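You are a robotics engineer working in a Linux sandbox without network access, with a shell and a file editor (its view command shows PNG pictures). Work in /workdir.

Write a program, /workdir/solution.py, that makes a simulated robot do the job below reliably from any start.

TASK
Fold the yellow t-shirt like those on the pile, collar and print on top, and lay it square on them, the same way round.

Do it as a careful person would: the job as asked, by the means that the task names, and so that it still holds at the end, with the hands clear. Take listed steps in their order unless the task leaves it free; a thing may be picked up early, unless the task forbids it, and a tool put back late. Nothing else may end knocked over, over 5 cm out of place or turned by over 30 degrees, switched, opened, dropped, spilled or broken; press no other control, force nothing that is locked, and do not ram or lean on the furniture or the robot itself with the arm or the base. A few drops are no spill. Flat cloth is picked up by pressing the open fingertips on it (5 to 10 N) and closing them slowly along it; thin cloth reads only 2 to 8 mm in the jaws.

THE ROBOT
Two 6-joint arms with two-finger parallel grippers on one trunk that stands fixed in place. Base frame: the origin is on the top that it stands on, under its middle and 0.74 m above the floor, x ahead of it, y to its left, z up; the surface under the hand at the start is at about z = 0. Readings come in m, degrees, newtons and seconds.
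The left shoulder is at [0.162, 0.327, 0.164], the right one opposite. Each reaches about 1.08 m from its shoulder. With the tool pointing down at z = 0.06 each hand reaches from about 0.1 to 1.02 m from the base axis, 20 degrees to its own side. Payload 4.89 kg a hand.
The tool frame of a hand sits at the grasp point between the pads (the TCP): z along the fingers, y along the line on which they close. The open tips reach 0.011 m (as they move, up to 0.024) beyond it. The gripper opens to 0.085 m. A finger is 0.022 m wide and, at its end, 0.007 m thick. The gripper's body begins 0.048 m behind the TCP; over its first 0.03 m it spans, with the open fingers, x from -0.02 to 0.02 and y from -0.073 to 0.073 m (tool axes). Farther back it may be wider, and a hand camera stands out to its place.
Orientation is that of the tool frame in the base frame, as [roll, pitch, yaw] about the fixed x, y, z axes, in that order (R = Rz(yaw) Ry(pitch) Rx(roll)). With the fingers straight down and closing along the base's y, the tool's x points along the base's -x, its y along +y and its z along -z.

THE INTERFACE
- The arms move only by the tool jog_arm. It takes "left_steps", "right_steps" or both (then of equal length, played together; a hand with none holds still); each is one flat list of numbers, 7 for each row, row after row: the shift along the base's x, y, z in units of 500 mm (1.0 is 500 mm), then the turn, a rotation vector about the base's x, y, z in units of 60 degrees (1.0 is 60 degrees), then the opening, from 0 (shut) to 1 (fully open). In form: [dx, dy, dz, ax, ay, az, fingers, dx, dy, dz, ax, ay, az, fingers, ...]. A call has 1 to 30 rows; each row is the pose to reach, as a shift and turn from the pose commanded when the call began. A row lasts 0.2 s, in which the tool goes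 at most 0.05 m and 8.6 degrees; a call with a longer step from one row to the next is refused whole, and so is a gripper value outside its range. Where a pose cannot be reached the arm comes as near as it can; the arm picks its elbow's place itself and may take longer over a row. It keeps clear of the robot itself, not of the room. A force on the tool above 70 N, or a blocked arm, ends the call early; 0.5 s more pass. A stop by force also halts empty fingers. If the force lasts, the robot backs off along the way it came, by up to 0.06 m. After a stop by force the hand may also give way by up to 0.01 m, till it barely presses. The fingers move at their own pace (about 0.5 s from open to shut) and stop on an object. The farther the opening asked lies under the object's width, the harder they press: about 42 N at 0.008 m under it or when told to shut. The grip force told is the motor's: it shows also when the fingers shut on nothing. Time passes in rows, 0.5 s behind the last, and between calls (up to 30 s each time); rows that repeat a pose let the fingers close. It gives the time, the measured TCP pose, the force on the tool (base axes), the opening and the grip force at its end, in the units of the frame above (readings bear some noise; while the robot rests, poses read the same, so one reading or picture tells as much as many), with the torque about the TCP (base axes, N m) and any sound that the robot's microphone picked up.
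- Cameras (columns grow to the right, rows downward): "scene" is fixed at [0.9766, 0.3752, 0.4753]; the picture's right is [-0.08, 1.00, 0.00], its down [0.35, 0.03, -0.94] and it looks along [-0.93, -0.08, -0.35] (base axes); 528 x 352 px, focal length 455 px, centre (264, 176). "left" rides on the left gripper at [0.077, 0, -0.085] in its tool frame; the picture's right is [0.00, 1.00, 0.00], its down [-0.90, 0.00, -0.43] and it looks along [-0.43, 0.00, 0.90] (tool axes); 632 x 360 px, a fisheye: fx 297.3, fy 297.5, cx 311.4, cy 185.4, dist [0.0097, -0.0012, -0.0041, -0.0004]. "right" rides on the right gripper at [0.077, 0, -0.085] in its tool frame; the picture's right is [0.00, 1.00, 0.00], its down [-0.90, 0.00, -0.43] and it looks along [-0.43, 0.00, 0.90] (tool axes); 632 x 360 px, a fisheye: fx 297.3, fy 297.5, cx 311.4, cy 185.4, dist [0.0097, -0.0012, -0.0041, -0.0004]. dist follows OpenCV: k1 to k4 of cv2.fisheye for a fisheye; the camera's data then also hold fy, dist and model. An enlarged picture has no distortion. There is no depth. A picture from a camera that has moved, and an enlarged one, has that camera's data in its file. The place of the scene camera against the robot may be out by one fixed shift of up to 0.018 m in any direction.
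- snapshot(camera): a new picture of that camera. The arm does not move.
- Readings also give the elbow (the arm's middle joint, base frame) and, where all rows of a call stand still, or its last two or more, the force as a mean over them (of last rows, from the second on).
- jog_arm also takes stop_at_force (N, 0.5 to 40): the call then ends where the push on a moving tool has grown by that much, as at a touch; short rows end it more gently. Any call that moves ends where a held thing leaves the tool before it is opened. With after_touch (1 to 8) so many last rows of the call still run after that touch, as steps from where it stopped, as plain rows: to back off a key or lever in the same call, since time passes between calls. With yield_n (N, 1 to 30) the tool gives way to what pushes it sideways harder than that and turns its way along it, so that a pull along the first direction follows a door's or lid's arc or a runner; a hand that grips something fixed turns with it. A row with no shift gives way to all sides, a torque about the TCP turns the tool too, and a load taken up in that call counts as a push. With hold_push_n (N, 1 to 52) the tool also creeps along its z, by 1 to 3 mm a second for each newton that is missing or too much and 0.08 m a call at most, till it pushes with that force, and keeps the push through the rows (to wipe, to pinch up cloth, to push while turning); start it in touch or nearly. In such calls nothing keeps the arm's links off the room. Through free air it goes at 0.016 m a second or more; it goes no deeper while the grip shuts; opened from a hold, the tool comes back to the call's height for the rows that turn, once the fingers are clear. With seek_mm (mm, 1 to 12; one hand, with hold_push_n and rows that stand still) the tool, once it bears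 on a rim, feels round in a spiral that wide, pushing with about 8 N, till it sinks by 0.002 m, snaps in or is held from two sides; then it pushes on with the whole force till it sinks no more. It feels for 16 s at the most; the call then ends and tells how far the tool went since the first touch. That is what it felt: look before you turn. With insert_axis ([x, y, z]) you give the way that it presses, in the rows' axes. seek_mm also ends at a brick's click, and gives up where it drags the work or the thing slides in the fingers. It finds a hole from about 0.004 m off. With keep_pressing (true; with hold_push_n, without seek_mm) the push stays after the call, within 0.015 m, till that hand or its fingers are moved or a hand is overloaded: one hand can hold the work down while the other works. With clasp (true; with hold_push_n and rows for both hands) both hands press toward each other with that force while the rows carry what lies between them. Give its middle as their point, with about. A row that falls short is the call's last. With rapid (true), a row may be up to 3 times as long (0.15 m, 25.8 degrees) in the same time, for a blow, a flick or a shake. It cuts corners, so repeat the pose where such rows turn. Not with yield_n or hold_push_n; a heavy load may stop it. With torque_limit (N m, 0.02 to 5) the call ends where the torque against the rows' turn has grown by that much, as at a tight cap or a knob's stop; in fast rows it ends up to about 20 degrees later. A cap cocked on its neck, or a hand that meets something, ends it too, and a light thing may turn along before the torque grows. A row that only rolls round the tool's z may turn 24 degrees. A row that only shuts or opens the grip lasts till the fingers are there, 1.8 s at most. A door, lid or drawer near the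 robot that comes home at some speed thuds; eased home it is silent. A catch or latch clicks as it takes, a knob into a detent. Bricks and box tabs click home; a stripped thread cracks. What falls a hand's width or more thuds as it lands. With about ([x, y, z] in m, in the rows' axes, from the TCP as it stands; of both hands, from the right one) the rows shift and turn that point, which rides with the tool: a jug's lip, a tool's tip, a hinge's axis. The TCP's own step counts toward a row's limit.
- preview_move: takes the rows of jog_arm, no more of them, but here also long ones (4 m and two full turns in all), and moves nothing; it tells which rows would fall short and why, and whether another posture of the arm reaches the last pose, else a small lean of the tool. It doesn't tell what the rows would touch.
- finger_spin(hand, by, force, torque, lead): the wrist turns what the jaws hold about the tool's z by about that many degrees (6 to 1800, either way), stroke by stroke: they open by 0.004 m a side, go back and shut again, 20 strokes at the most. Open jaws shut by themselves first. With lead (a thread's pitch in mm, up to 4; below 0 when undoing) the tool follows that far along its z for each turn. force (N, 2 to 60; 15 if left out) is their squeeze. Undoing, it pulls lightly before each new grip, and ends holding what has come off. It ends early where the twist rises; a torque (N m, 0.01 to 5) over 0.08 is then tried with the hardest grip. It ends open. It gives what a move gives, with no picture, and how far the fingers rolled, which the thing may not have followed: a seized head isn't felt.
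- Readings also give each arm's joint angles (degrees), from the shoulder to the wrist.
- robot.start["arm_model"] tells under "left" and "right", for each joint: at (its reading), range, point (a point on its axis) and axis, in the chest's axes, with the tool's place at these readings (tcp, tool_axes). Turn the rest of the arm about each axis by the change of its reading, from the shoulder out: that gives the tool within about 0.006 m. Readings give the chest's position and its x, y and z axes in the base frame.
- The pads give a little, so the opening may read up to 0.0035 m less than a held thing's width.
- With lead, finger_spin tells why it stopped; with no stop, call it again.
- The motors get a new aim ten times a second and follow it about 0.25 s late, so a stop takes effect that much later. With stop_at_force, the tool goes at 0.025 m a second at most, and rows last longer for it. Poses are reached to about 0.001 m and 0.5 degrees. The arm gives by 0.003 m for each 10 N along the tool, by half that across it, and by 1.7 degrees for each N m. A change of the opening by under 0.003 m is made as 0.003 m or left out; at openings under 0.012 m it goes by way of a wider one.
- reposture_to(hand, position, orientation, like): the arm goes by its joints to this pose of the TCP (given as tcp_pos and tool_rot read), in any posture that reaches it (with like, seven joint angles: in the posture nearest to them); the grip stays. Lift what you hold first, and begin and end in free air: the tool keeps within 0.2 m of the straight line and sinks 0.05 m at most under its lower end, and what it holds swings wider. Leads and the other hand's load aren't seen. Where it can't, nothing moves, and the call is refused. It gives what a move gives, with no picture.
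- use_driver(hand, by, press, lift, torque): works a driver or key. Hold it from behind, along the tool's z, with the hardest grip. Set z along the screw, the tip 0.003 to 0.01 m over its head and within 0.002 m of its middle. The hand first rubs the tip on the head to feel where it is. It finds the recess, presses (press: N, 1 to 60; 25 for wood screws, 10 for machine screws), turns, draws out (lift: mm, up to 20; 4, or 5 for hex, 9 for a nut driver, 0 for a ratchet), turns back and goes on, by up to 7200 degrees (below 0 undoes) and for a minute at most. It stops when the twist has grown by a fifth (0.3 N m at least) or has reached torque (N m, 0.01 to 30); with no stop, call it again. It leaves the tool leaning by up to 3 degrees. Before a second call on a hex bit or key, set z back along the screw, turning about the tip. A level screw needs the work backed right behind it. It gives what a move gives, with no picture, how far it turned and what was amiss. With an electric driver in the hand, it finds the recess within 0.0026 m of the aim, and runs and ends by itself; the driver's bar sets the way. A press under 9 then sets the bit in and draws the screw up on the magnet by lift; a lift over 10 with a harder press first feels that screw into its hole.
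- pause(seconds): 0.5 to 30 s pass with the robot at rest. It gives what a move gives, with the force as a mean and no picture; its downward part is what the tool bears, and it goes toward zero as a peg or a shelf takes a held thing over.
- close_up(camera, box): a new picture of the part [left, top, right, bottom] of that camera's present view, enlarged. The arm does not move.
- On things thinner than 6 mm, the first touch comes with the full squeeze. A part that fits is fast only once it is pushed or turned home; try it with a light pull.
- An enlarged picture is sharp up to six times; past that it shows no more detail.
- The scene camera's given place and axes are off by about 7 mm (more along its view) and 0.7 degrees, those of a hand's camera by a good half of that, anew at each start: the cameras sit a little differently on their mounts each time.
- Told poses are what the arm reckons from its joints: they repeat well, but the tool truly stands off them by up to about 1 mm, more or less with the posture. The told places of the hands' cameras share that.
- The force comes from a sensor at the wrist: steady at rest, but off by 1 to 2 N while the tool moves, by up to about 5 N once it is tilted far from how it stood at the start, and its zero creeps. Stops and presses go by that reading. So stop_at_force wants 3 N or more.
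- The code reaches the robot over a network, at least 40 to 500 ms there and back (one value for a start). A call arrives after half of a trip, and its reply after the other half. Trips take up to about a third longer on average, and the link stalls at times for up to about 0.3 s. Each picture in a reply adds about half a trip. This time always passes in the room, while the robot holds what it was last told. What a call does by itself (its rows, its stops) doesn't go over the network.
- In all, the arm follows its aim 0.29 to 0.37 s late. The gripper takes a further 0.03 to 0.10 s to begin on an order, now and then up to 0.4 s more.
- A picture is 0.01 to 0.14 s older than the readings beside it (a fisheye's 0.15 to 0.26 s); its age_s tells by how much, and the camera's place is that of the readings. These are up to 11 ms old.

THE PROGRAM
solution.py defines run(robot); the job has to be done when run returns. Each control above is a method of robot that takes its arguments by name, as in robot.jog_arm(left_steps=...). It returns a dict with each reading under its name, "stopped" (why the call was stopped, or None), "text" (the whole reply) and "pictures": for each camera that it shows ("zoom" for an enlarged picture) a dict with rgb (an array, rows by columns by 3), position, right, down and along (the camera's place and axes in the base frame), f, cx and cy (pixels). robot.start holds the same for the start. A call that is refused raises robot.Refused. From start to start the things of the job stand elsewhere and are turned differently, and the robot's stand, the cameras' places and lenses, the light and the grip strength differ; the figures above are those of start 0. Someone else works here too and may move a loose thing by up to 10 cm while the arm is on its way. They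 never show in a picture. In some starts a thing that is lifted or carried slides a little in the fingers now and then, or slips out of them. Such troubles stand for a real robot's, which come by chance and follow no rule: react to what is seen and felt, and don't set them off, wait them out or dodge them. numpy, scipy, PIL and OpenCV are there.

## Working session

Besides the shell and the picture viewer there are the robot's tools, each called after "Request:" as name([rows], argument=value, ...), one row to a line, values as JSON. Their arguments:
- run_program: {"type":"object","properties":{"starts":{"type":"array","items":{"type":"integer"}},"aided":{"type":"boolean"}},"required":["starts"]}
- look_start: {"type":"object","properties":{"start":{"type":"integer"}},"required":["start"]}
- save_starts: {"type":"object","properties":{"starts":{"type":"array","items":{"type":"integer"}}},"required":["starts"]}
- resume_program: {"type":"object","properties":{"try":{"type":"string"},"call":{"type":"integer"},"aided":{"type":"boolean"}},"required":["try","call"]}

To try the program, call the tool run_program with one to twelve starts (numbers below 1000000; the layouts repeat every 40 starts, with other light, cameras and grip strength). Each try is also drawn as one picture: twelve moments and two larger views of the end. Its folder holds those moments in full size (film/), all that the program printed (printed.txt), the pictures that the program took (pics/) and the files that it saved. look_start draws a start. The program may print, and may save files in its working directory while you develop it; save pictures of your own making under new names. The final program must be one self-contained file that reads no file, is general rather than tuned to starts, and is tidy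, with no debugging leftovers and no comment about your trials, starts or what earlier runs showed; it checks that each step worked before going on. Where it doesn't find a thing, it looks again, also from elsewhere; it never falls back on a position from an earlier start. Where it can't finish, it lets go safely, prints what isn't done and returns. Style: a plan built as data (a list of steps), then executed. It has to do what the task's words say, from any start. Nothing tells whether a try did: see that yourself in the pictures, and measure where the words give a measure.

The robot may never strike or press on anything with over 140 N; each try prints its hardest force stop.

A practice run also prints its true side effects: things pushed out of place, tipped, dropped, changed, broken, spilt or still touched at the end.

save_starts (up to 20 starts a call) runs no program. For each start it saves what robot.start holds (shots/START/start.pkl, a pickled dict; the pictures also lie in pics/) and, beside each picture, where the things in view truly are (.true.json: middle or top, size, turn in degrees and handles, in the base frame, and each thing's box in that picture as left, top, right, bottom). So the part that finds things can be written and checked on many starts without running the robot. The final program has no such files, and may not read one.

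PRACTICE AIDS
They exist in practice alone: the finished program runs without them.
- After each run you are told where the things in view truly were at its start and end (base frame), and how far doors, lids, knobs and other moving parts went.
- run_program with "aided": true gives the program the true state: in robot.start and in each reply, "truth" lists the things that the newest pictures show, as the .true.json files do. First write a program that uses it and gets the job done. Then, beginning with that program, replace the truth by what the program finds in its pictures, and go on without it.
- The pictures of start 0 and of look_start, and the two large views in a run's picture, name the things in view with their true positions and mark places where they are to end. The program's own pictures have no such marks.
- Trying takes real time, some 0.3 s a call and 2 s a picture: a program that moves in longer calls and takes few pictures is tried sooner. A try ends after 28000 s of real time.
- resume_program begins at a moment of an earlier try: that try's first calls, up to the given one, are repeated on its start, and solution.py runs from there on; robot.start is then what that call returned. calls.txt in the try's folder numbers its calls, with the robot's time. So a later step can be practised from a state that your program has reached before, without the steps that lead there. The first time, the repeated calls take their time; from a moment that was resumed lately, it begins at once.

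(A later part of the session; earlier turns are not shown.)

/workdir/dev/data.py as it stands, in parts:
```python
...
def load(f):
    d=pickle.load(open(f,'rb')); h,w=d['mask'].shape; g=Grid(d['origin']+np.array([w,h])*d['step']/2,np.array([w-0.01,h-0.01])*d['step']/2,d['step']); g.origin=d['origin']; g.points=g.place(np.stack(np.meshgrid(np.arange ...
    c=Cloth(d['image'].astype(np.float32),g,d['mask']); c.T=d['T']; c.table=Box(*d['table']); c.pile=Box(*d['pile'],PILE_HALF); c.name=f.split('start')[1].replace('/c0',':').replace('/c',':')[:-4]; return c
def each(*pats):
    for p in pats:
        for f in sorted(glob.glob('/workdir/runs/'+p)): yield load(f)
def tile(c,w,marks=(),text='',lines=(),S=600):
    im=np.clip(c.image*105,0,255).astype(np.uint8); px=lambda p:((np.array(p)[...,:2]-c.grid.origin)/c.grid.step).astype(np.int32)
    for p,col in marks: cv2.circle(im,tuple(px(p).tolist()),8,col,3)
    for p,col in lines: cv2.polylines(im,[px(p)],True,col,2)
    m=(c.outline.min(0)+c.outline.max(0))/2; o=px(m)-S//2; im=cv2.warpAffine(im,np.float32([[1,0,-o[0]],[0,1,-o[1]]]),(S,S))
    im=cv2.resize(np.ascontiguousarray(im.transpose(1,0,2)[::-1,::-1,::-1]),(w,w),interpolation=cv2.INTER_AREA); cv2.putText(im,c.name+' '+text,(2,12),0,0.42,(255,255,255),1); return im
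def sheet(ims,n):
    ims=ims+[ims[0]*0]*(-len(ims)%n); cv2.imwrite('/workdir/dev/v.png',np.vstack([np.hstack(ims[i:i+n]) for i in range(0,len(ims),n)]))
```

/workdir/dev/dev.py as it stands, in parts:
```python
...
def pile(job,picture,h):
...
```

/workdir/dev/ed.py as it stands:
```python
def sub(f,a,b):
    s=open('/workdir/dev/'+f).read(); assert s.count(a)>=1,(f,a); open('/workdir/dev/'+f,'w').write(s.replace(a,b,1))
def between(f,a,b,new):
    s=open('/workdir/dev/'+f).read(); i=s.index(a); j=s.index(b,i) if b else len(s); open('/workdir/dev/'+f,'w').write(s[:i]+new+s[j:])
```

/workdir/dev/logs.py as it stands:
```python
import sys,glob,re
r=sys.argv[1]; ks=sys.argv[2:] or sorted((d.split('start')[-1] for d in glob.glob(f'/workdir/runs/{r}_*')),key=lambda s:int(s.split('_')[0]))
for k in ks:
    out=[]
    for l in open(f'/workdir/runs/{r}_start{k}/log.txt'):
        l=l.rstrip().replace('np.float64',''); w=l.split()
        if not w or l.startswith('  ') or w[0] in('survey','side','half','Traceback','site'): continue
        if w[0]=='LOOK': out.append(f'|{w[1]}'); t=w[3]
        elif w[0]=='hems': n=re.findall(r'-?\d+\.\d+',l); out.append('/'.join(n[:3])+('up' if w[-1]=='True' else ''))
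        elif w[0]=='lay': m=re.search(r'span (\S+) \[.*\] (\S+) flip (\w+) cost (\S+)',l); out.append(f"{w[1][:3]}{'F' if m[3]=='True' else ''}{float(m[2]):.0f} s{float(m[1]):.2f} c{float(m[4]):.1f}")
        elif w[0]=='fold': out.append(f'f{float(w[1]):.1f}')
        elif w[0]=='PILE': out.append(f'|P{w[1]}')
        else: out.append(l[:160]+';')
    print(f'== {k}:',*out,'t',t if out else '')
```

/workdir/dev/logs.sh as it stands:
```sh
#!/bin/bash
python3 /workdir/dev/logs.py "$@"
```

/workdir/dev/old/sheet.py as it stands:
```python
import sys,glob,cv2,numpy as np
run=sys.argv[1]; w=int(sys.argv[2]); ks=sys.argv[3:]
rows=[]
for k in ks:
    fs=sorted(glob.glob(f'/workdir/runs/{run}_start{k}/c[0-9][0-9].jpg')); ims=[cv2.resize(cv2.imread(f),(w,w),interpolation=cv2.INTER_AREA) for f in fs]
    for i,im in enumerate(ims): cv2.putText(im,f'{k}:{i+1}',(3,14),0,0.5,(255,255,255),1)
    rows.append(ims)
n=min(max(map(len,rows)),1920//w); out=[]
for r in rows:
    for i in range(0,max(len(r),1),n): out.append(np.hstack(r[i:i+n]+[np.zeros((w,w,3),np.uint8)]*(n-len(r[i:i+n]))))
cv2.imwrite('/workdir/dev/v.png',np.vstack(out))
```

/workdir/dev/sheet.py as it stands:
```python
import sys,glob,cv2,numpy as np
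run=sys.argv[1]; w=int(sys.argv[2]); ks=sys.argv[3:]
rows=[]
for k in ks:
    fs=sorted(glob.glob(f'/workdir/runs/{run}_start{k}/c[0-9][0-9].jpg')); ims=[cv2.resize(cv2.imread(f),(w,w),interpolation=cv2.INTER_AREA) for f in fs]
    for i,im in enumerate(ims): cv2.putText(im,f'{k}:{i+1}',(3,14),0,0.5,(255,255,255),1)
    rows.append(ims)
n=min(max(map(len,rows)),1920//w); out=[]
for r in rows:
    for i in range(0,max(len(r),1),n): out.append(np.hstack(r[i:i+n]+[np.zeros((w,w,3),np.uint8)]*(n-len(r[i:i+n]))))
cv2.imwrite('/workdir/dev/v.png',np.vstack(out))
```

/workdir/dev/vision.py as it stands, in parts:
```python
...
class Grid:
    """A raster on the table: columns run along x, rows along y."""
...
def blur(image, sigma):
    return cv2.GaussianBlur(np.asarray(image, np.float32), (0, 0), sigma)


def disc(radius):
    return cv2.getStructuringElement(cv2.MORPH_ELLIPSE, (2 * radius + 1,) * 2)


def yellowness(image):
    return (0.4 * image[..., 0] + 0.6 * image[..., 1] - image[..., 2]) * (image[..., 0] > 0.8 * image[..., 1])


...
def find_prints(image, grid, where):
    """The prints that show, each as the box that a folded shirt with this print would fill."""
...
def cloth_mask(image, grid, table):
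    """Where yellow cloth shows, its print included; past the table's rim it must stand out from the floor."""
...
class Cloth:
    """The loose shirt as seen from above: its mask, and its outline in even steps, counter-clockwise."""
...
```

```bash
cd /workdir/dev; bash logs.sh 026; python3 sheet.py 026 128 481 485 487 490 502 488
```

```text
== 481: |1 0.22/0.26/0.219 unr8 s0.29 c1.5 |2 0.75/0.78/0.289 ope0 s0.31 c0.5 |3 0.77/1.3/0.314 ope-8 s0.29 c0.4 |4 0.74/1.26/0.326 ope-8 s0.29 c0.5 |5 0.74/1.27/0.33 ope-15 s0.30 c0.5 |6 0.75/1.28/0.338 ope-15 s0.30 c0.5 |7 0.75/1.29/0.34 ope-15 s0.31 c0.5 |8 0.75/1.29/0.346 ope0 s0.31 c0.5 |9 0.73/1.25/0.351 ope0 s0.32 c0.5 |10 0.73/1.27/0.351 ope0 s0.32 c0.5 |11 0.73/1.28/0.351 ope0 s0.32 c0.5 |12 0.67/1.19/0.358 ope0 s0.32 c0.5 |13 0.49/1.01/0.349 ope0 s0.32 c0.5 |14 0.49/1.06/0.347 ope0 s0.31 c0.5 motion.Setback: the shirt does not lie flat; t 384.2
== 483: |1 0.19/0.18/0.192 unr52 s0.29 c2.2 BLOCKED stopped in row 1 (right hand): the force on the tool passed its limit at 70 N (the readings are from after the stop); the commanded pose is now the meas; |2 0.83/0.81/0.252 ope-15 s0.28 c0.6 |3 0.93/1.42/0.289 BLOCKED a pinch took no cloth; |4 0.94/0.91/0.287 ope-15 s0.29 c0.5 |5 0.95/1.45/0.302 BLOCKED a pinch took no cloth; |6 0.96/0.95/0.3 ope-15 s0.29 c0.5 |7 0.95/1.46/0.314 BLOCKED a pinch took no cloth; |8 0.95/0.95/0.313 ope-15 s0.29 c0.5 |9 0.93/1.43/0.31 fol-8 s0.29 c1.7 |10 0.92/1.43/0.315 f0.0 |11 f0.0 |12 f0.5 |13 |P14 f0.2 |P15 t 308.3
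== 484: |1 0.23/0.27/0.218 unr52 s0.29 c1.4 |2 0.87/0.84/0.269 ope-8 s0.28 c0.4 |3 0.92/1.41/0.297 unt-180 s0.37 c0.8 |4 0.9/0.92/0.307 fol-8 s0.29 c0.9 |5 0.93/1.45/0.32 f0.0 |6 f0.1 |7 f0.3 |8 |P9 f0.2 |P10 t 219.6
== 485: |1 0.19/0.17/0.191 unr8 s0.29 c1.9 |2 0.65/0.73/0.321 ope-15 s0.29 c0.5 |3 0.68/1.24/0.318 ope-15 s0.29 c0.5 |4 0.69/1.25/0.319 ope-15 s0.29 c0.5 |5 0.68/1.23/0.319 ope-15 s0.29 c0.5 |6 0.68/1.22/0.318 ope-15 s0.29 c0.5 |7 0.68/1.21/0.317 ope-15 s0.29 c0.5 |8 0.69/1.23/0.319 ope-15 s0.29 c0.5 |9 0.69/1.22/0.322 ope-15 s0.29 c0.5 |10 0.7/1.23/0.32 ope-15 s0.29 c0.5 |11 0.69/1.22/0.322 ope-15 s0.29 c0.5 |12 0.69/1.21/0.322 ope-15 s0.29 c0.5 |13 0.69/1.22/0.322 ope-15 s0.29 c0.5 |14 0.69/1.21/0.319 ope-15 s0.29 c0.5 motion.Setback: the shirt does not lie flat; t 446.5
== 486: |1 0.19/0.18/0.191 unr158 s0.29 c1.3 |2 0.84/0.78/0.232 ope-8 s0.25 c1.0 |3 0.91/1.35/0.259 unt128 s0.30 c1.0 |4 0.91/0.93/0.305 fol-22 s0.29 c2.0 |5 0.94/1.45/0.309 f0.0 |6 f0.3 |7 f0.1 |8 |P9 f0.2 |P10 t 207.3
== 487: |1 0.19/0.18/0.191 unrF172 s0.29 c1.4 |2 0.74/0.75/0.289 ope-15 s0.28 c0.5 |3 0.88/1.6/0.307up untF-8 s0.38 c0.9 |4 0.86/0.89/0.296 tur-180 s0.29 c0.3 |5 0.49/1.19/0.309 tur-180 s0.29 c0.3 |6 0.51/1.21/0.314 tur-180 s0.29 c0.3 |7 0.49/1.2/0.32 tur-180 s0.29 c0.3 |8 0.5/1.21/0.32 tur-180 s0.29 c0.3 |9 0.47/1.18/0.323 tur-180 s0.29 c0.3 |10 0.48/1.19/0.322 tur-180 s0.29 c0.3 |11 0.47/1.18/0.318 tur-180 s0.29 c0.3 |12 0.49/1.21/0.32 tur-180 s0.29 c0.3 |13 0.49/1.2/0.322 tur-180 s0.29 c0.3 |14 0.47/1.18/0.324 tur-180 s0.29 c0.3 motion.Setback: the shirt does not lie flat; t 428.2
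== 488: |1 0.19/0.18/0.192 unr158 s0.30 c1.0 |2 0.87/0.81/0.245 BLOCKED a hand fell short; |3 0.87/0.81/0.246 BLOCKED a hand fell short; |4 0.87/0.81/0.245 BLOCKED a hand fell short; |5 0.87/0.81/0.245 BLOCKED a hand fell short; |6 0.87/0.81/0.246 BLOCKED a hand fell short; |7 0.87/0.81/0.245 BLOCKED a hand fell short; |8 0.87/0.81/0.246 BLOCKED a hand fell short; |9 0.87/0.81/0.246 BLOCKED a hand fell short; |10 0.87/0.81/0.245 BLOCKED a hand fell short; |11 0.87/0.81/0.246 BLOCKED a hand fell short; |12 0.87/0.81/0.246 BLOCKED a hand fell short; |13 0.87/0.81/0.245 BLOCKED a hand fell short; |14 0.87/0.81/0.245 BLOCKED a hand fell short; motion.Setback: the shirt does not lie flat; t 203.1
== 489: |1 0.19/0.18/0.192 unr-165 s0.28 c1.3 |2 0.83/0.81/0.263 ope0 s0.29 c1.1 |3 0.92/1.42/0.307 unt-180 s0.35 c1.3 |4 0.89/0.9/0.295 tur68 s0.29 c0.7 |5 0.51/1.22/0.313 fol-172 s0.29 c1.9 |6 0.95/1.47/0.317 f0.0 |7 f0.1 |8 f0.1 |9 |P10 f0.7 |P11 t 198.8
== 490: |1 0.19/0.18/0.191 unr45 s0.30 c1.8 |2 0.69/0.76/0.298 ope-15 s0.29 c0.5 |3 0.69/1.25/0.322 ope-15 s0.29 c0.5 |4 0.71/1.25/0.323 ope-15 s0.29 c0.5 |5 0.71/1.24/0.325 ope-15 s0.29 c0.5 |6 0.7/1.23/0.326 ope-15 s0.29 c0.5 |7 0.69/1.23/0.327 ope-15 s0.29 c0.5 |8 0.69/1.23/0.325 ope-15 s0.29 c0.5 |9 0.69/1.22/0.326 ope-15 s0.29 c0.5 |10 0.7/1.22/0.327 ope-15 s0.29 c0.5 |11 0.69/1.22/0.331 ope-15 s0.30 c0.5 |12 0.69/1.22/0.33 ope-15 s0.30 c0.5 |13 0.7/1.23/0.334 ope-15 s0.30 c0.5 |14 0.7/1.22/0.33 ope-15 s0.30 c0.5 motion.Setback: the shirt does not lie flat; t 458.3
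== 492: |1 0.23/0.27/0.218 unrF-15 s0.29 c1.2 |2 0.8/0.71/0.197up opeF-15 s0.19 c1.6 |3 0.8/1.23/0.24 unt-180 s0.29 c1.3 |4 0.88/0.67/0.305up turF-112 s0.29 c0.3 |5 0.49/1.19/0.316 fol-22 s0.29 c1.6 |6 0.89/1.63/0.31up untF68 s0.43 c1.2 |7 0.88/0.91/0.311 fol-22 s0.29 c1.6 |8 0.94/1.45/0.307 f0.0 |9 f0.2 |10 f0.4 |11 |P12 f0.3 |P13 t 262.0
== 494: |1 0.21/0.24/0.218 unrF172 s0.28 c2.2 |2 0.78/0.99/0.292up ope-15 s0.29 c0.8 |3 0.93/1.53/0.314up untF-22 s0.35 c1.0 |4 0.87/0.89/0.307 tur-112 s0.29 c0.3 |5 0.48/1.19/0.308 fol-30 s0.29 c1.3 |6 0.92/1.42/0.307 f0.0 |7 f0.0 |8 f0.6 |9 |P10 f0.1 |P11 t 251.2
== 502: |1 0.23/0.27/0.208 unr-22 s0.22 c4.6 |2 0.39/0.49/0.272 unr-180 s0.42 c3.8 |3 0.55/0.53/0.245 unr0 s0.52 c2.8 |4 0.62/0.67/0.316 ope-15 s0.29 c2.6 |5 0.7/1.19/0.339 ope45 s0.30 c3.8 |6 0.77/1.29/0.327 ope45 s0.29 c4.2 |7 0.7/1.17/0.343 ope45 s0.31 c3.8 |8 0.69/1.15/0.358 unrF52 s0.46 c3.2 |9 0.64/0.56/0.32up unr172 s0.47 c4.8 |10 0.63/0.82/0.312 unr0 s0.52 c2.8 |11 0.6/0.64/0.325 ope-15 s0.29 c2.5 |12 0.67/1.14/0.329 ope45 s0.29 c3.9 |13 0.7/1.19/0.321 ope45 s0.29 c4.3 |14 0.69/1.15/0.341 BLOCKED a hand fell short; motion.Setback: the shirt does not lie flat; t 456.4
```

View /workdir/dev/v.png

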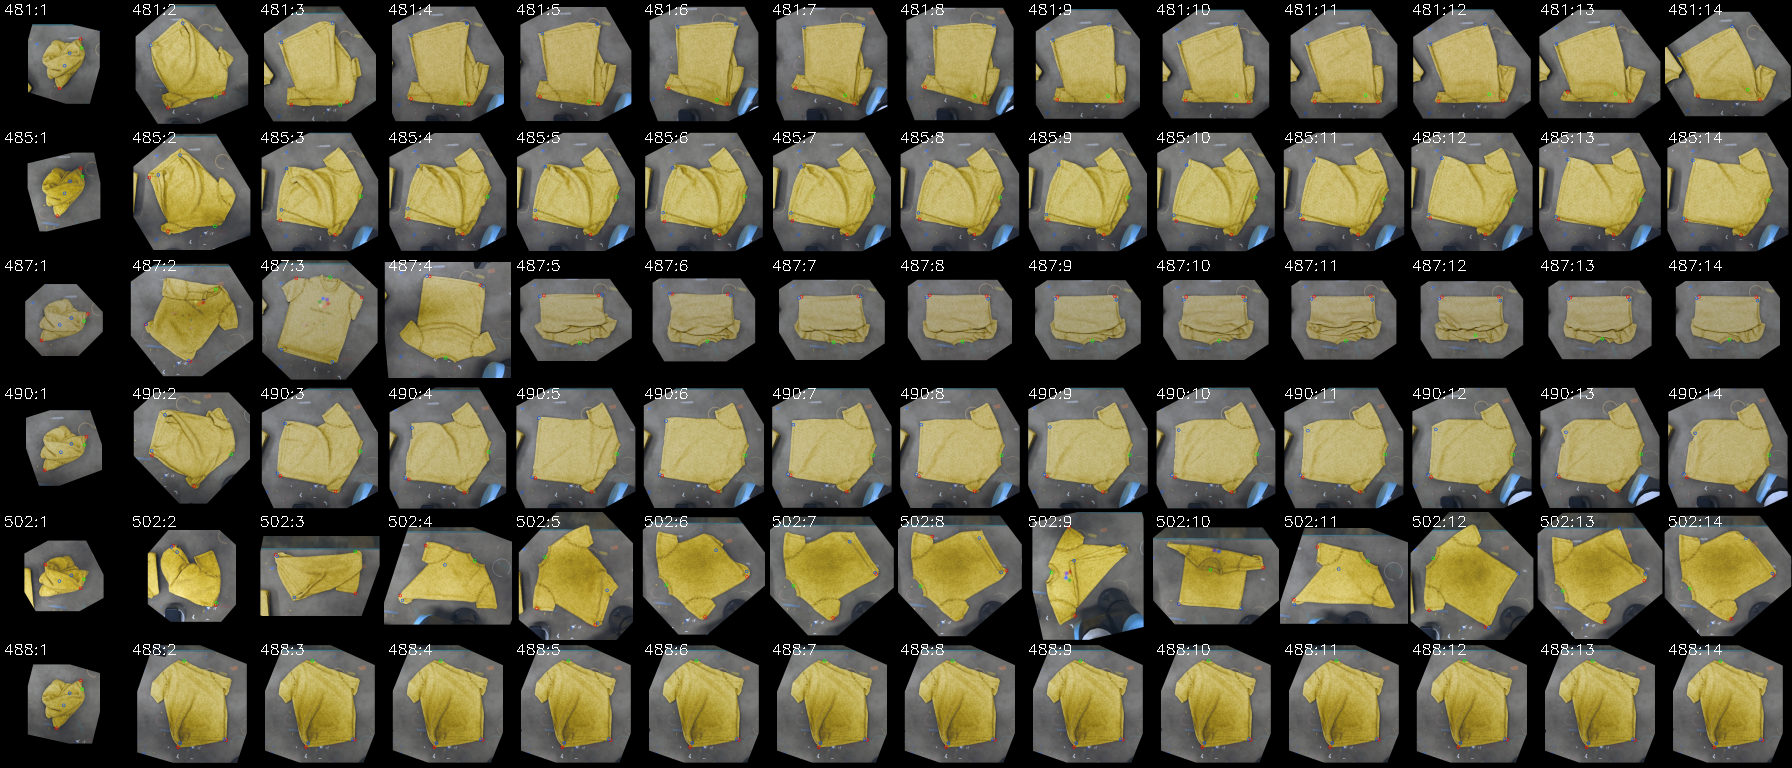

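```bash
cd /workdir/runs; grep -n -B4 -m2 BLOCKED 026_start488/log.txt | cut -c1-330; grep -n -B3 -A1 -m2 BLOCKED 026_start483/log.txt | cut -c1-300; grep -n -B3 -m2 BLOCKED 026_start502/log.txt | cut -c1-330; cd ../dev; python3 - <<'E'
import glob,cv2,numpy as np
rows=[]
for k in (483,484,486,489,492,494):
    fs=sorted(glob.glob(f'/workdir/runs/026_start{k}/c[0-9][0-9].jpg'))[-6:]; fs.pop(4)
    ims=[cv2.resize(cv2.imread(f),(300,300),interpolation=cv2.INTER_AREA) for f in fs]; cv2.putText(ims[0],str(k),(3,14),0,0.5,(255,255,255),1); rows.append(np.vstack(ims))
cv2.imwrite('v.png',np.hstack(rows))
E
```

```text
19-  [216s t=53.2] l:[0.42, 0.42, 0.419] F[0.9, 0.0, 0.3] w0.0852 g0.1 r:[0.395, -0.06, 0.52] F[0.4, -0.2, 0.7] w0.0852 g0.1 
20-LOOK 2 t 53.2 area 0.124 pile [0.339 0.262] 153.862 ([[0.22, -0.321, 0.013], [0.201, -0.099, 0.016]], 0.83, 0.04)
21-hems [(np.float64(0.87), np.float64(0.81), np.float64(0.245)), (np.float64(0.7), np.float64(0.74), np.float64(0.284))] False
22-  [228s t=59.4] l:[0.191, -0.093, 0.064] F[0.6, 0.1, 0.6] w0.0328 g0.0 r:[0.23, -0.328, 0.069] F[-0.8, -1.2, 0.3] w0.0328 g0.1  right hand out of reach, approached as far as the arm can: row 9 (row 9: the arm would meet the robot's body; short by 0.004 m and 1.0 degrees)
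23:BLOCKED a hand fell short
--
25-  [234s t=65.2] l:[0.42, 0.42, 0.419] F[0.3, -0.1, 0.2] w0.0848 g0.1 r:[0.434, -0.063, 0.52] F[-0.5, -0.1, 0.7] w0.0852 g0.1 
26-LOOK 3 t 65.2 area 0.124 pile [0.339 0.262] 153.862 ([[0.22, -0.321, 0.013], [0.201, -0.099, 0.016]], 0.83, 0.04)
27-hems [(np.float64(0.87), np.float64(0.81), np.float64(0.246)), (np.float64(0.7), np.float64(0.74), np.float64(0.285))] False
28-  [246s t=70.7] l:[0.19, -0.093, 0.063] F[1.3, 0.2, 0.8] w0.0332 g0.1 r:[0.231, -0.329, 0.069] F[-0.5, -0.9, 1.0] w0.0328 g0.1  right hand out of reach, approached as far as the arm can: row 8 (row 8: the arm would meet the robot's body; short by 0.004 m and 1.0 degrees)
29:BLOCKED a hand fell short
14-  [229s t=47.6] l:[0.357, 0.16, 0.555] F[1.2, -1.9, -1.2] w0.0029 g39.8 r:[0.582, -0.018, 0.554] F[-0.3, 0.8, 0.6] w0.0025 g39.8 
15-  [269s t=52.4] l:[0.046, -0.243, 0.033] F[3.0, -2.5, 0.0] w0.0029 g40.0 r:[0.283, -0.43, 0.032] F[1.1, 0.9, -1.8] w0.0025 g40.0 
16-  [275s t=53.3] l:[0.047, -0.243, 0.033] F[0.3, -0.6, -1.0] w0.0116 g0.1 r:[0.284, -0.431, 0.032] F[2.2, -1.2, -1.3] w0.0123 g0.1 stopped in row 1 (right hand): the force on the tool passed its limit at 70 N (the reading
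17:BLOCKED stopped in row 1 (right hand): the force on the tool passed its limit at 70 N (the readings are from after the stop); the commanded pose is now the measured one
18-  [290s t=56.3] l:[0.173, -0.081, 0.23] F[0.0, -1.0, -0.2] w0.0236 g0.0 r:[0.398, -0.268, 0.231] F[1.5, 0.4, -1.2] w0.0236 g0.1 
--
33-hems [(np.float64(0.93), np.float64(1.42), np.float64(0.289)), (np.float64(0.79), np.float64(0.68), np.float64(0.219))] False
34-  [457s t=95.2] l:[0.504, 0.022, 0.064] F[0.6, -0.9, -0.5] w0.0333 g0.2 r:[0.437, -0.274, 0.064] F[0.6, -0.2, 0.6] w0.0329 g0.1 
35-  [478s t=97.6] l:[0.491, 0.017, 0.026] F[2.5, -0.6, 4.3] w0.0029 g39.6 r:[0.426, -0.264, 0.025] F[1.8, -2.1, 5.9] w0.0 g14.6 
36:BLOCKED a pinch took no cloth
37-  [492s t=99.8] l:[0.505, 0.022, 0.142] F[0.8, -1.0, -0.9] w0.0329 g0.1 r:[0.437, -0.275, 0.143] F[1.2, -0.1, -0.1] w0.0329 g0.1 
156-LOOK 14 t 456.4 area 0.136 pile [0.198 0.164] -178.023 ([[0.452, -0.33, 0.002], [0.277, -0.462, 0.001]], 0.91, 0.031)
157-hems [(np.float64(0.69), np.float64(1.15), np.float64(0.341)), (np.float64(0.66), np.float64(1.01), np.float64(0.265))] False
158-  [2273s t=463.9] l:[0.139, -0.167, 0.159] F[0.4, 0.6, -0.5] w0.0384 g0.0 r:[0.329, -0.487, 0.169] F[0.2, 0.5, 0.1] w0.038 g0.1  left hand out of reach, approached as far as the arm can: row 9 (row 9: the arm would meet the other arm; short by 0.02 m and 1.0 degrees)
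159:BLOCKED a hand fell short
```

View /workdir/dev/v.png

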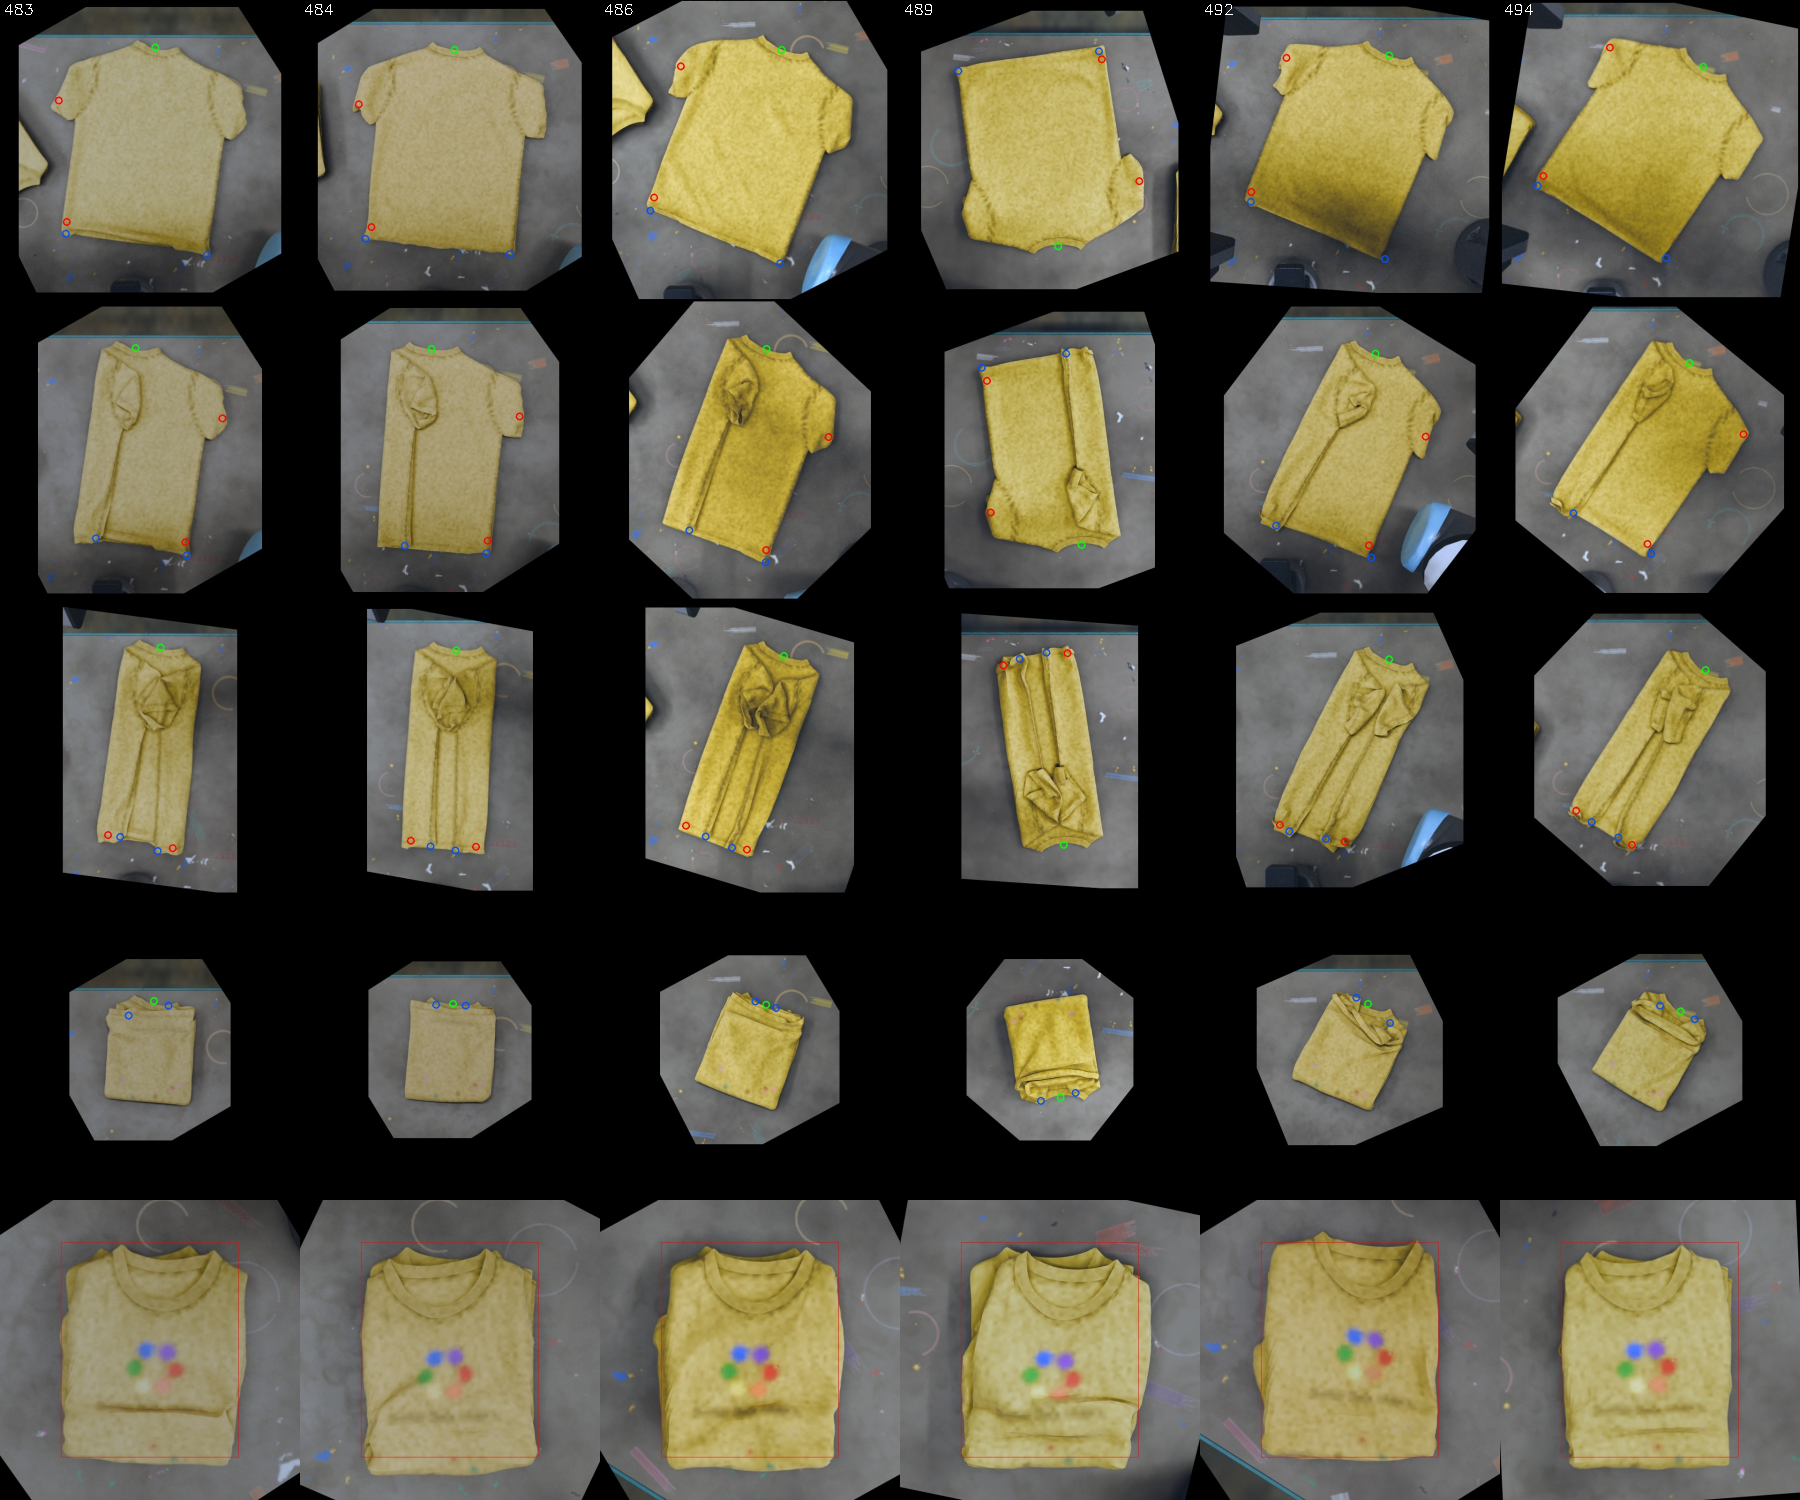

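```bash
cd /workdir/runs; sed -n '18,30p' 026_start483/calls.txt | cut -c1-260; ls 026_start483 026_start483/film | head -70 | tr '\n' ' '; cd ../dev; python3 - <<'E'
import glob,cv2,numpy as np
fs=['026_start483/c02.jpg','026_start483/c03.jpg','026_start483/c05.jpg','026_start484/c03.jpg','026_start485/c02.jpg','026_start481/c02.jpg','026_start490/c02.jpg','026_start487/c04.jpg']
ims=[cv2.resize(cv2.imread('/workdir/runs/'+f),(450,450),interpolation=cv2.INTER_AREA) for f in fs]
cv2.imwrite('v.png',np.vstack([np.hstack(ims[:4]),np.hstack(ims[4:])]))
E
```

```text
18 52.4 s jog_arm
19 53.3 s jog_arm
20 56.3 s jog_arm
21 58.9 s jog_arm
22 60.8 s jog_arm
23 60.9 s snapshot
24 61.4 s close_up
25 66.3 s jog_arm
26 68.8 s jog_arm
27 74.0 s jog_arm
28 76.7 s jog_arm
29 79.8 s jog_arm
30 84.2 s jog_arm
026_start483: c01.jpg c01.pkl c02.jpg c02.pkl c03.jpg c03.pkl c04.jpg c04.pkl c05.jpg c05.pkl c06.jpg c06.pkl c07.jpg c07.pkl c08.jpg c08.pkl c09.jpg c09.pkl c10.jpg c10.pkl c11.jpg c11.pkl c12.jpg c12.pkl c13.jpg c13.pkl c14.jpg c15.jpg calls.txt film film.png log.txt p14.pkl p15.pkl pics printed.txt solution.py  026_start483/film: 00_0s.png 01_33s.png 02_53s.png 03_74s.png 04_95s.png 05_114s.png 06_142s.png 07_170s.png 08_205s.png 09_245s.png 10_290s.png 11_334s.png 
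```

View /workdir/dev/v.png

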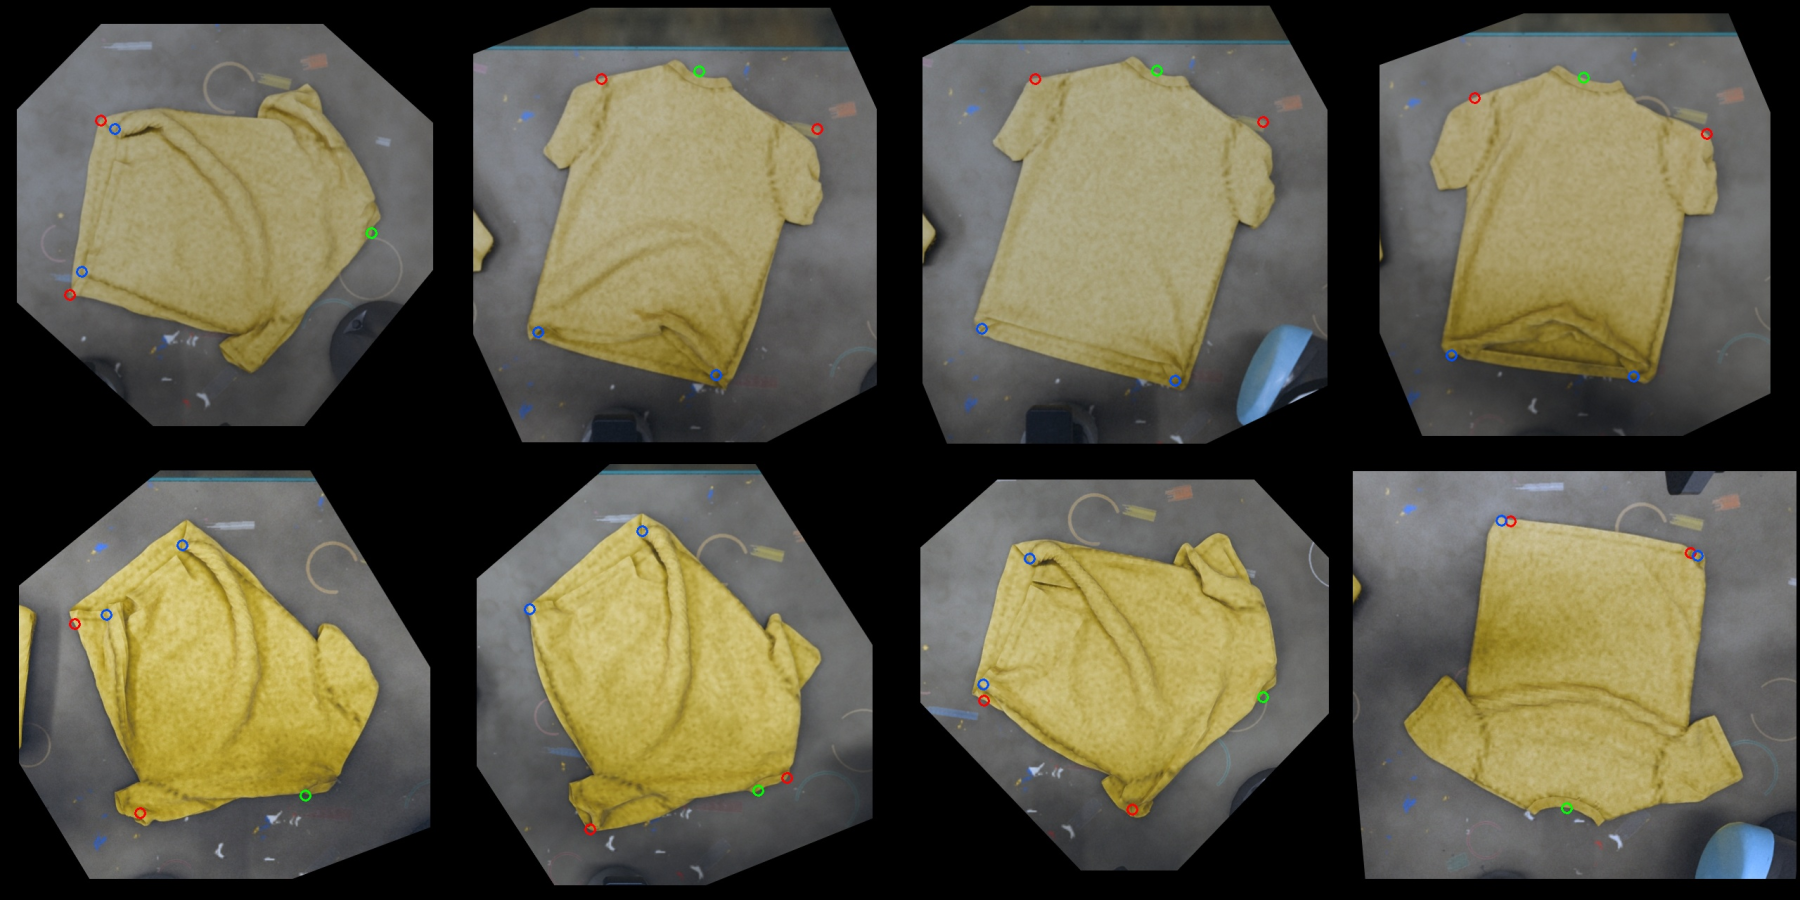

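```bash
cd /workdir/dev; cat data.py; ls ../runs/0*/c[0-9]*.pkl | cut -d/ -f3 | cut -c1-3 | uniq -c; cat > t16.py <<'E'
from job import *
import pickle
out=[]
for f in ('026_start483/c03','026_start492/c08','026_start485/c02','026_start494/c08','026_start502/c06','026_start487/c04'):
    d=pickle.load(open(f'/workdir/runs/{f}.pkl','rb')); im=blur(d['image'].astype(np.float32),0.8); y=yellowness(im); m=d['mask']
    r=y/(0.4*im[...,0]+0.6*im[...,1]+0.05); a=y/np.median(y[m]); b=r/np.median(r[m])
    t=[cv2.applyColorMap(np.clip(v*200,0,255).astype(np.uint8),cv2.COLORMAP_JET).transpose(1,0,2)[::-1,::-1] for v in (a,b)]
    out.append(np.vstack([cv2.resize(np.ascontiguousarray(x),(320,320),interpolation=cv2.INTER_AREA) for x in t]))
cv2.imwrite('v.png',np.hstack(out))
E
python3 t16.py
```

```text
import glob,pickle
from job import *
def load(f):
    d=pickle.load(open(f,'rb')); h,w=d['mask'].shape; g=Grid(d['origin']+np.array([w,h])*d['step']/2,np.array([w-0.01,h-0.01])*d['step']/2,d['step']); g.origin=d['origin']; g.points=g.place(np.stack(np.meshgrid(np.arange(w),np.arange(h)),-1))
    c=Cloth(d['image'].astype(np.float32),g,d['mask']); c.T=d['T']; c.table=Box(*d['table']); c.pile=Box(*d['pile'],PILE_HALF); c.name=f.split('start')[1].replace('/c0',':').replace('/c',':')[:-4]; return c
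def each(*pats):
    for p in pats:
        for f in sorted(glob.glob('/workdir/runs/'+p)): yield load(f)
def tile(c,w,marks=(),text='',lines=(),S=600):
    im=np.clip(c.image*105,0,255).astype(np.uint8); px=lambda p:((np.array(p)[...,:2]-c.grid.origin)/c.grid.step).astype(np.int32)
    for p,col in marks: cv2.circle(im,tuple(px(p).tolist()),8,col,3)
    for p,col in lines: cv2.polylines(im,[px(p)],True,col,2)
    m=(c.outline.min(0)+c.outline.max(0))/2; o=px(m)-S//2; im=cv2.warpAffine(im,np.float32([[1,0,-o[0]],[0,1,-o[1]]]),(S,S))
    im=cv2.resize(np.ascontiguousarray(im.transpose(1,0,2)[::-1,::-1,::-1]),(w,w),interpolation=cv2.INTER_AREA); cv2.putText(im,c.name+' '+text,(2,12),0,0.42,(255,255,255),1); return im
def sheet(ims,n):
    ims=ims+[ims[0]*0]*(-len(ims)%n); cv2.imwrite('/workdir/dev/v.png',np.vstack([np.hstack(ims[i:i+n]) for i in range(0,len(ims),n)]))
     90 022
     97 023
     12 024
      8 025
    142 026
```

View /workdir/dev/v.png

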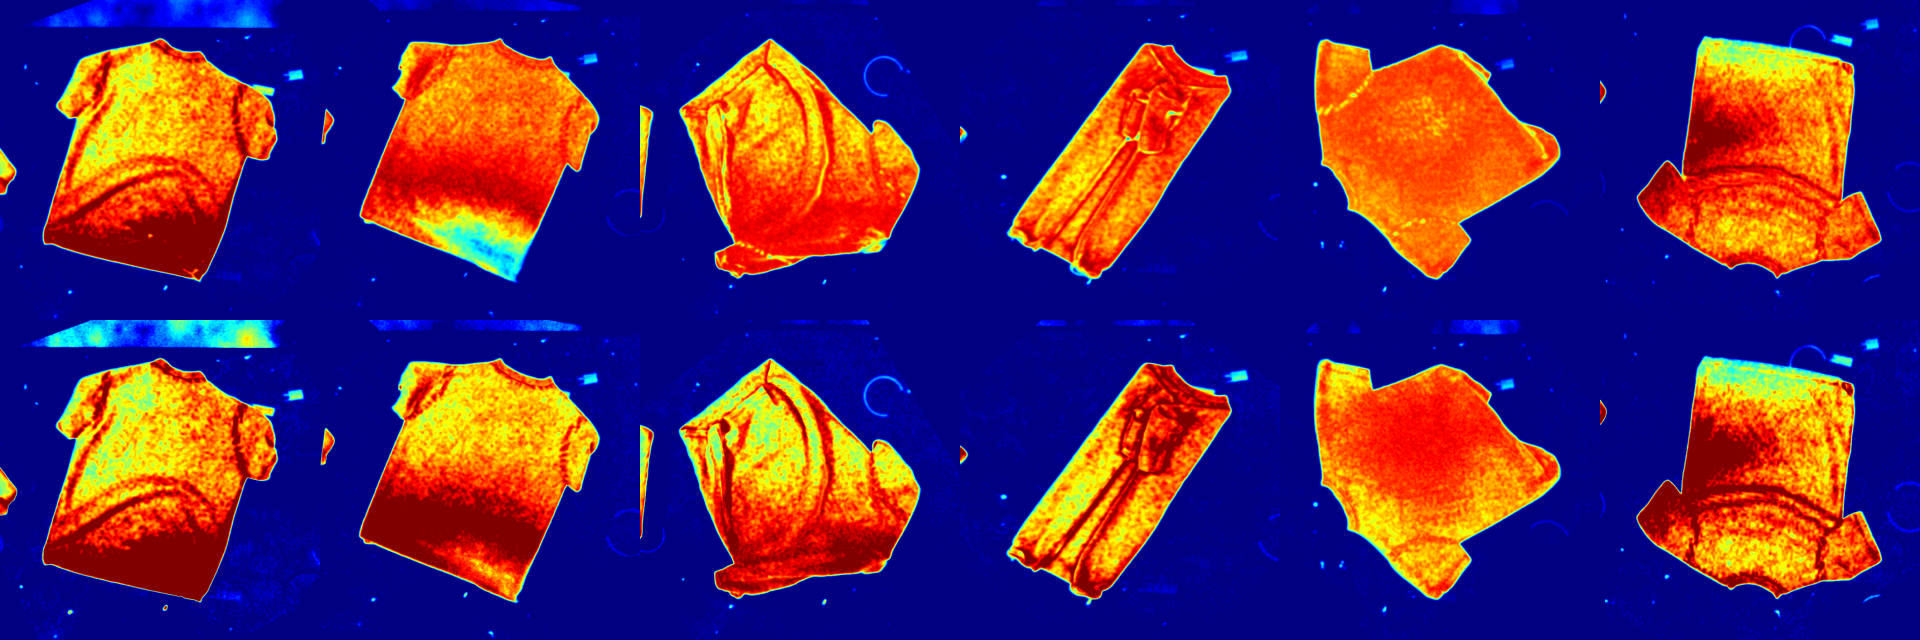

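```bash
cd /workdir/dev; python3 - <<'E'
from ed import *
between('vision.py','def cloth_mask','def find_pile','''def cloth_mask(image, grid, table):
    """Where yellow cloth shows, its print included.

    Yellow stains on the table are paler than the cloth beside them; past the rim, cloth is brighter than the floor."""
    image, outside = blur(image, 0.8), table.outside(grid.points)
    yellow = yellowness(image)
    sure = (outside < 0) & (yellow > 0.15)
    if not sure.any():
        return sure
    level, light = np.median(yellow[sure]), np.median(image[sure, 1])
    needed = np.maximum(0.42 * level * np.clip(image[..., 1] / (0.6 * light), 0.5, 1), 0.1)
    mask = (yellow > needed) & ((outside < 0) | (outside < 0.1) & (image[..., 1] > 0.65 * light))
    nearby = blur(yellow * mask, 0.015 / grid.step) / (blur(mask, 0.015 / grid.step) + 1e-6)
    core = (mask & (yellow > 0.75 * nearby)).astype(np.uint8)
    core = cv2.morphologyEx(core, cv2.MORPH_OPEN, disc(max(round(0.003 / grid.step), 1)))
    core = cv2.morphologyEx(core, cv2.MORPH_CLOSE, disc(round(0.008 / grid.step)))
    return ndimage.binary_fill_holes(mask & (cv2.dilate(core, disc(max(round(0.002 / grid.step), 1))) > 0))


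''')
E
cat > t17.py <<'E'
from data import *
R=[]
for c in each('026*/c*[2-9].pkl','023*/c*[2-9].pkl'):
    hid=c.pile.outside(c.grid.points)<0.012
    m=cloth_mask(c.image,c.grid,c.table)&~hid; l,n=ndimage.label(m); m=l==np.bincount(l[c.mask&m]).argmax()
    d=ndimage.distance_transform_edt(~m)[c.mask].max(); e=ndimage.distance_transform_edt(~c.mask)[m].max()
    if max(d,e)>4: n=Cloth(c.image,c.grid,m); R.append((max(d,e),tile(c,315,[],f'{d:.0f} {e:.0f}',[(c.outline,(255,0,0)),(n.outline,(0,0,255))])))
R.sort(key=lambda r:-r[0]); print([round(r[0]) for r in R]); sheet([r[1] for r in R[:18]],6)
E
cat > t18.py <<'E'
from data import *
out=[]
for c in each('022*/c*.pkl','023*/c*.pkl','026*/c*.pkl'):
    if not c.T or c.T['lies_open']<0.5: continue
    pr=find_prints(c.image,c.grid,c.mask); g=Grid((0,0),1,1); out.append(dict(name=c.name,T=c.T,mask=c.mask[::2,::2].copy(),origin=c.grid.origin,outline=c.outline,prints=[(p.centre,p.angle) for p in pr],image=np.clip(c.image[::2,::2]*105,0,255).astype(np.uint8)))
pickle.dump(out,open('/tmp/hems.pkl','wb')); print(len(out))
E
export OMP_NUM_THREADS=1; python3 t17.py & python3 t18.py; wait
```

```text
[23, 21, 18, 15, 13, 11, 11, 9, 9, 8, 8, 8, 8, 8, 7, 7, 7, 7, 6, 6, 6, 6, 6, 6, 6, 6, 5, 5, 5, 5, 5, 5, 5, 5, 5, 5, 5, 5, 5, 5, 5, 5, 5, 5, 5, 5, 4, 4, 4, 4, 4, 4, 4, 4, 4]
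271
```

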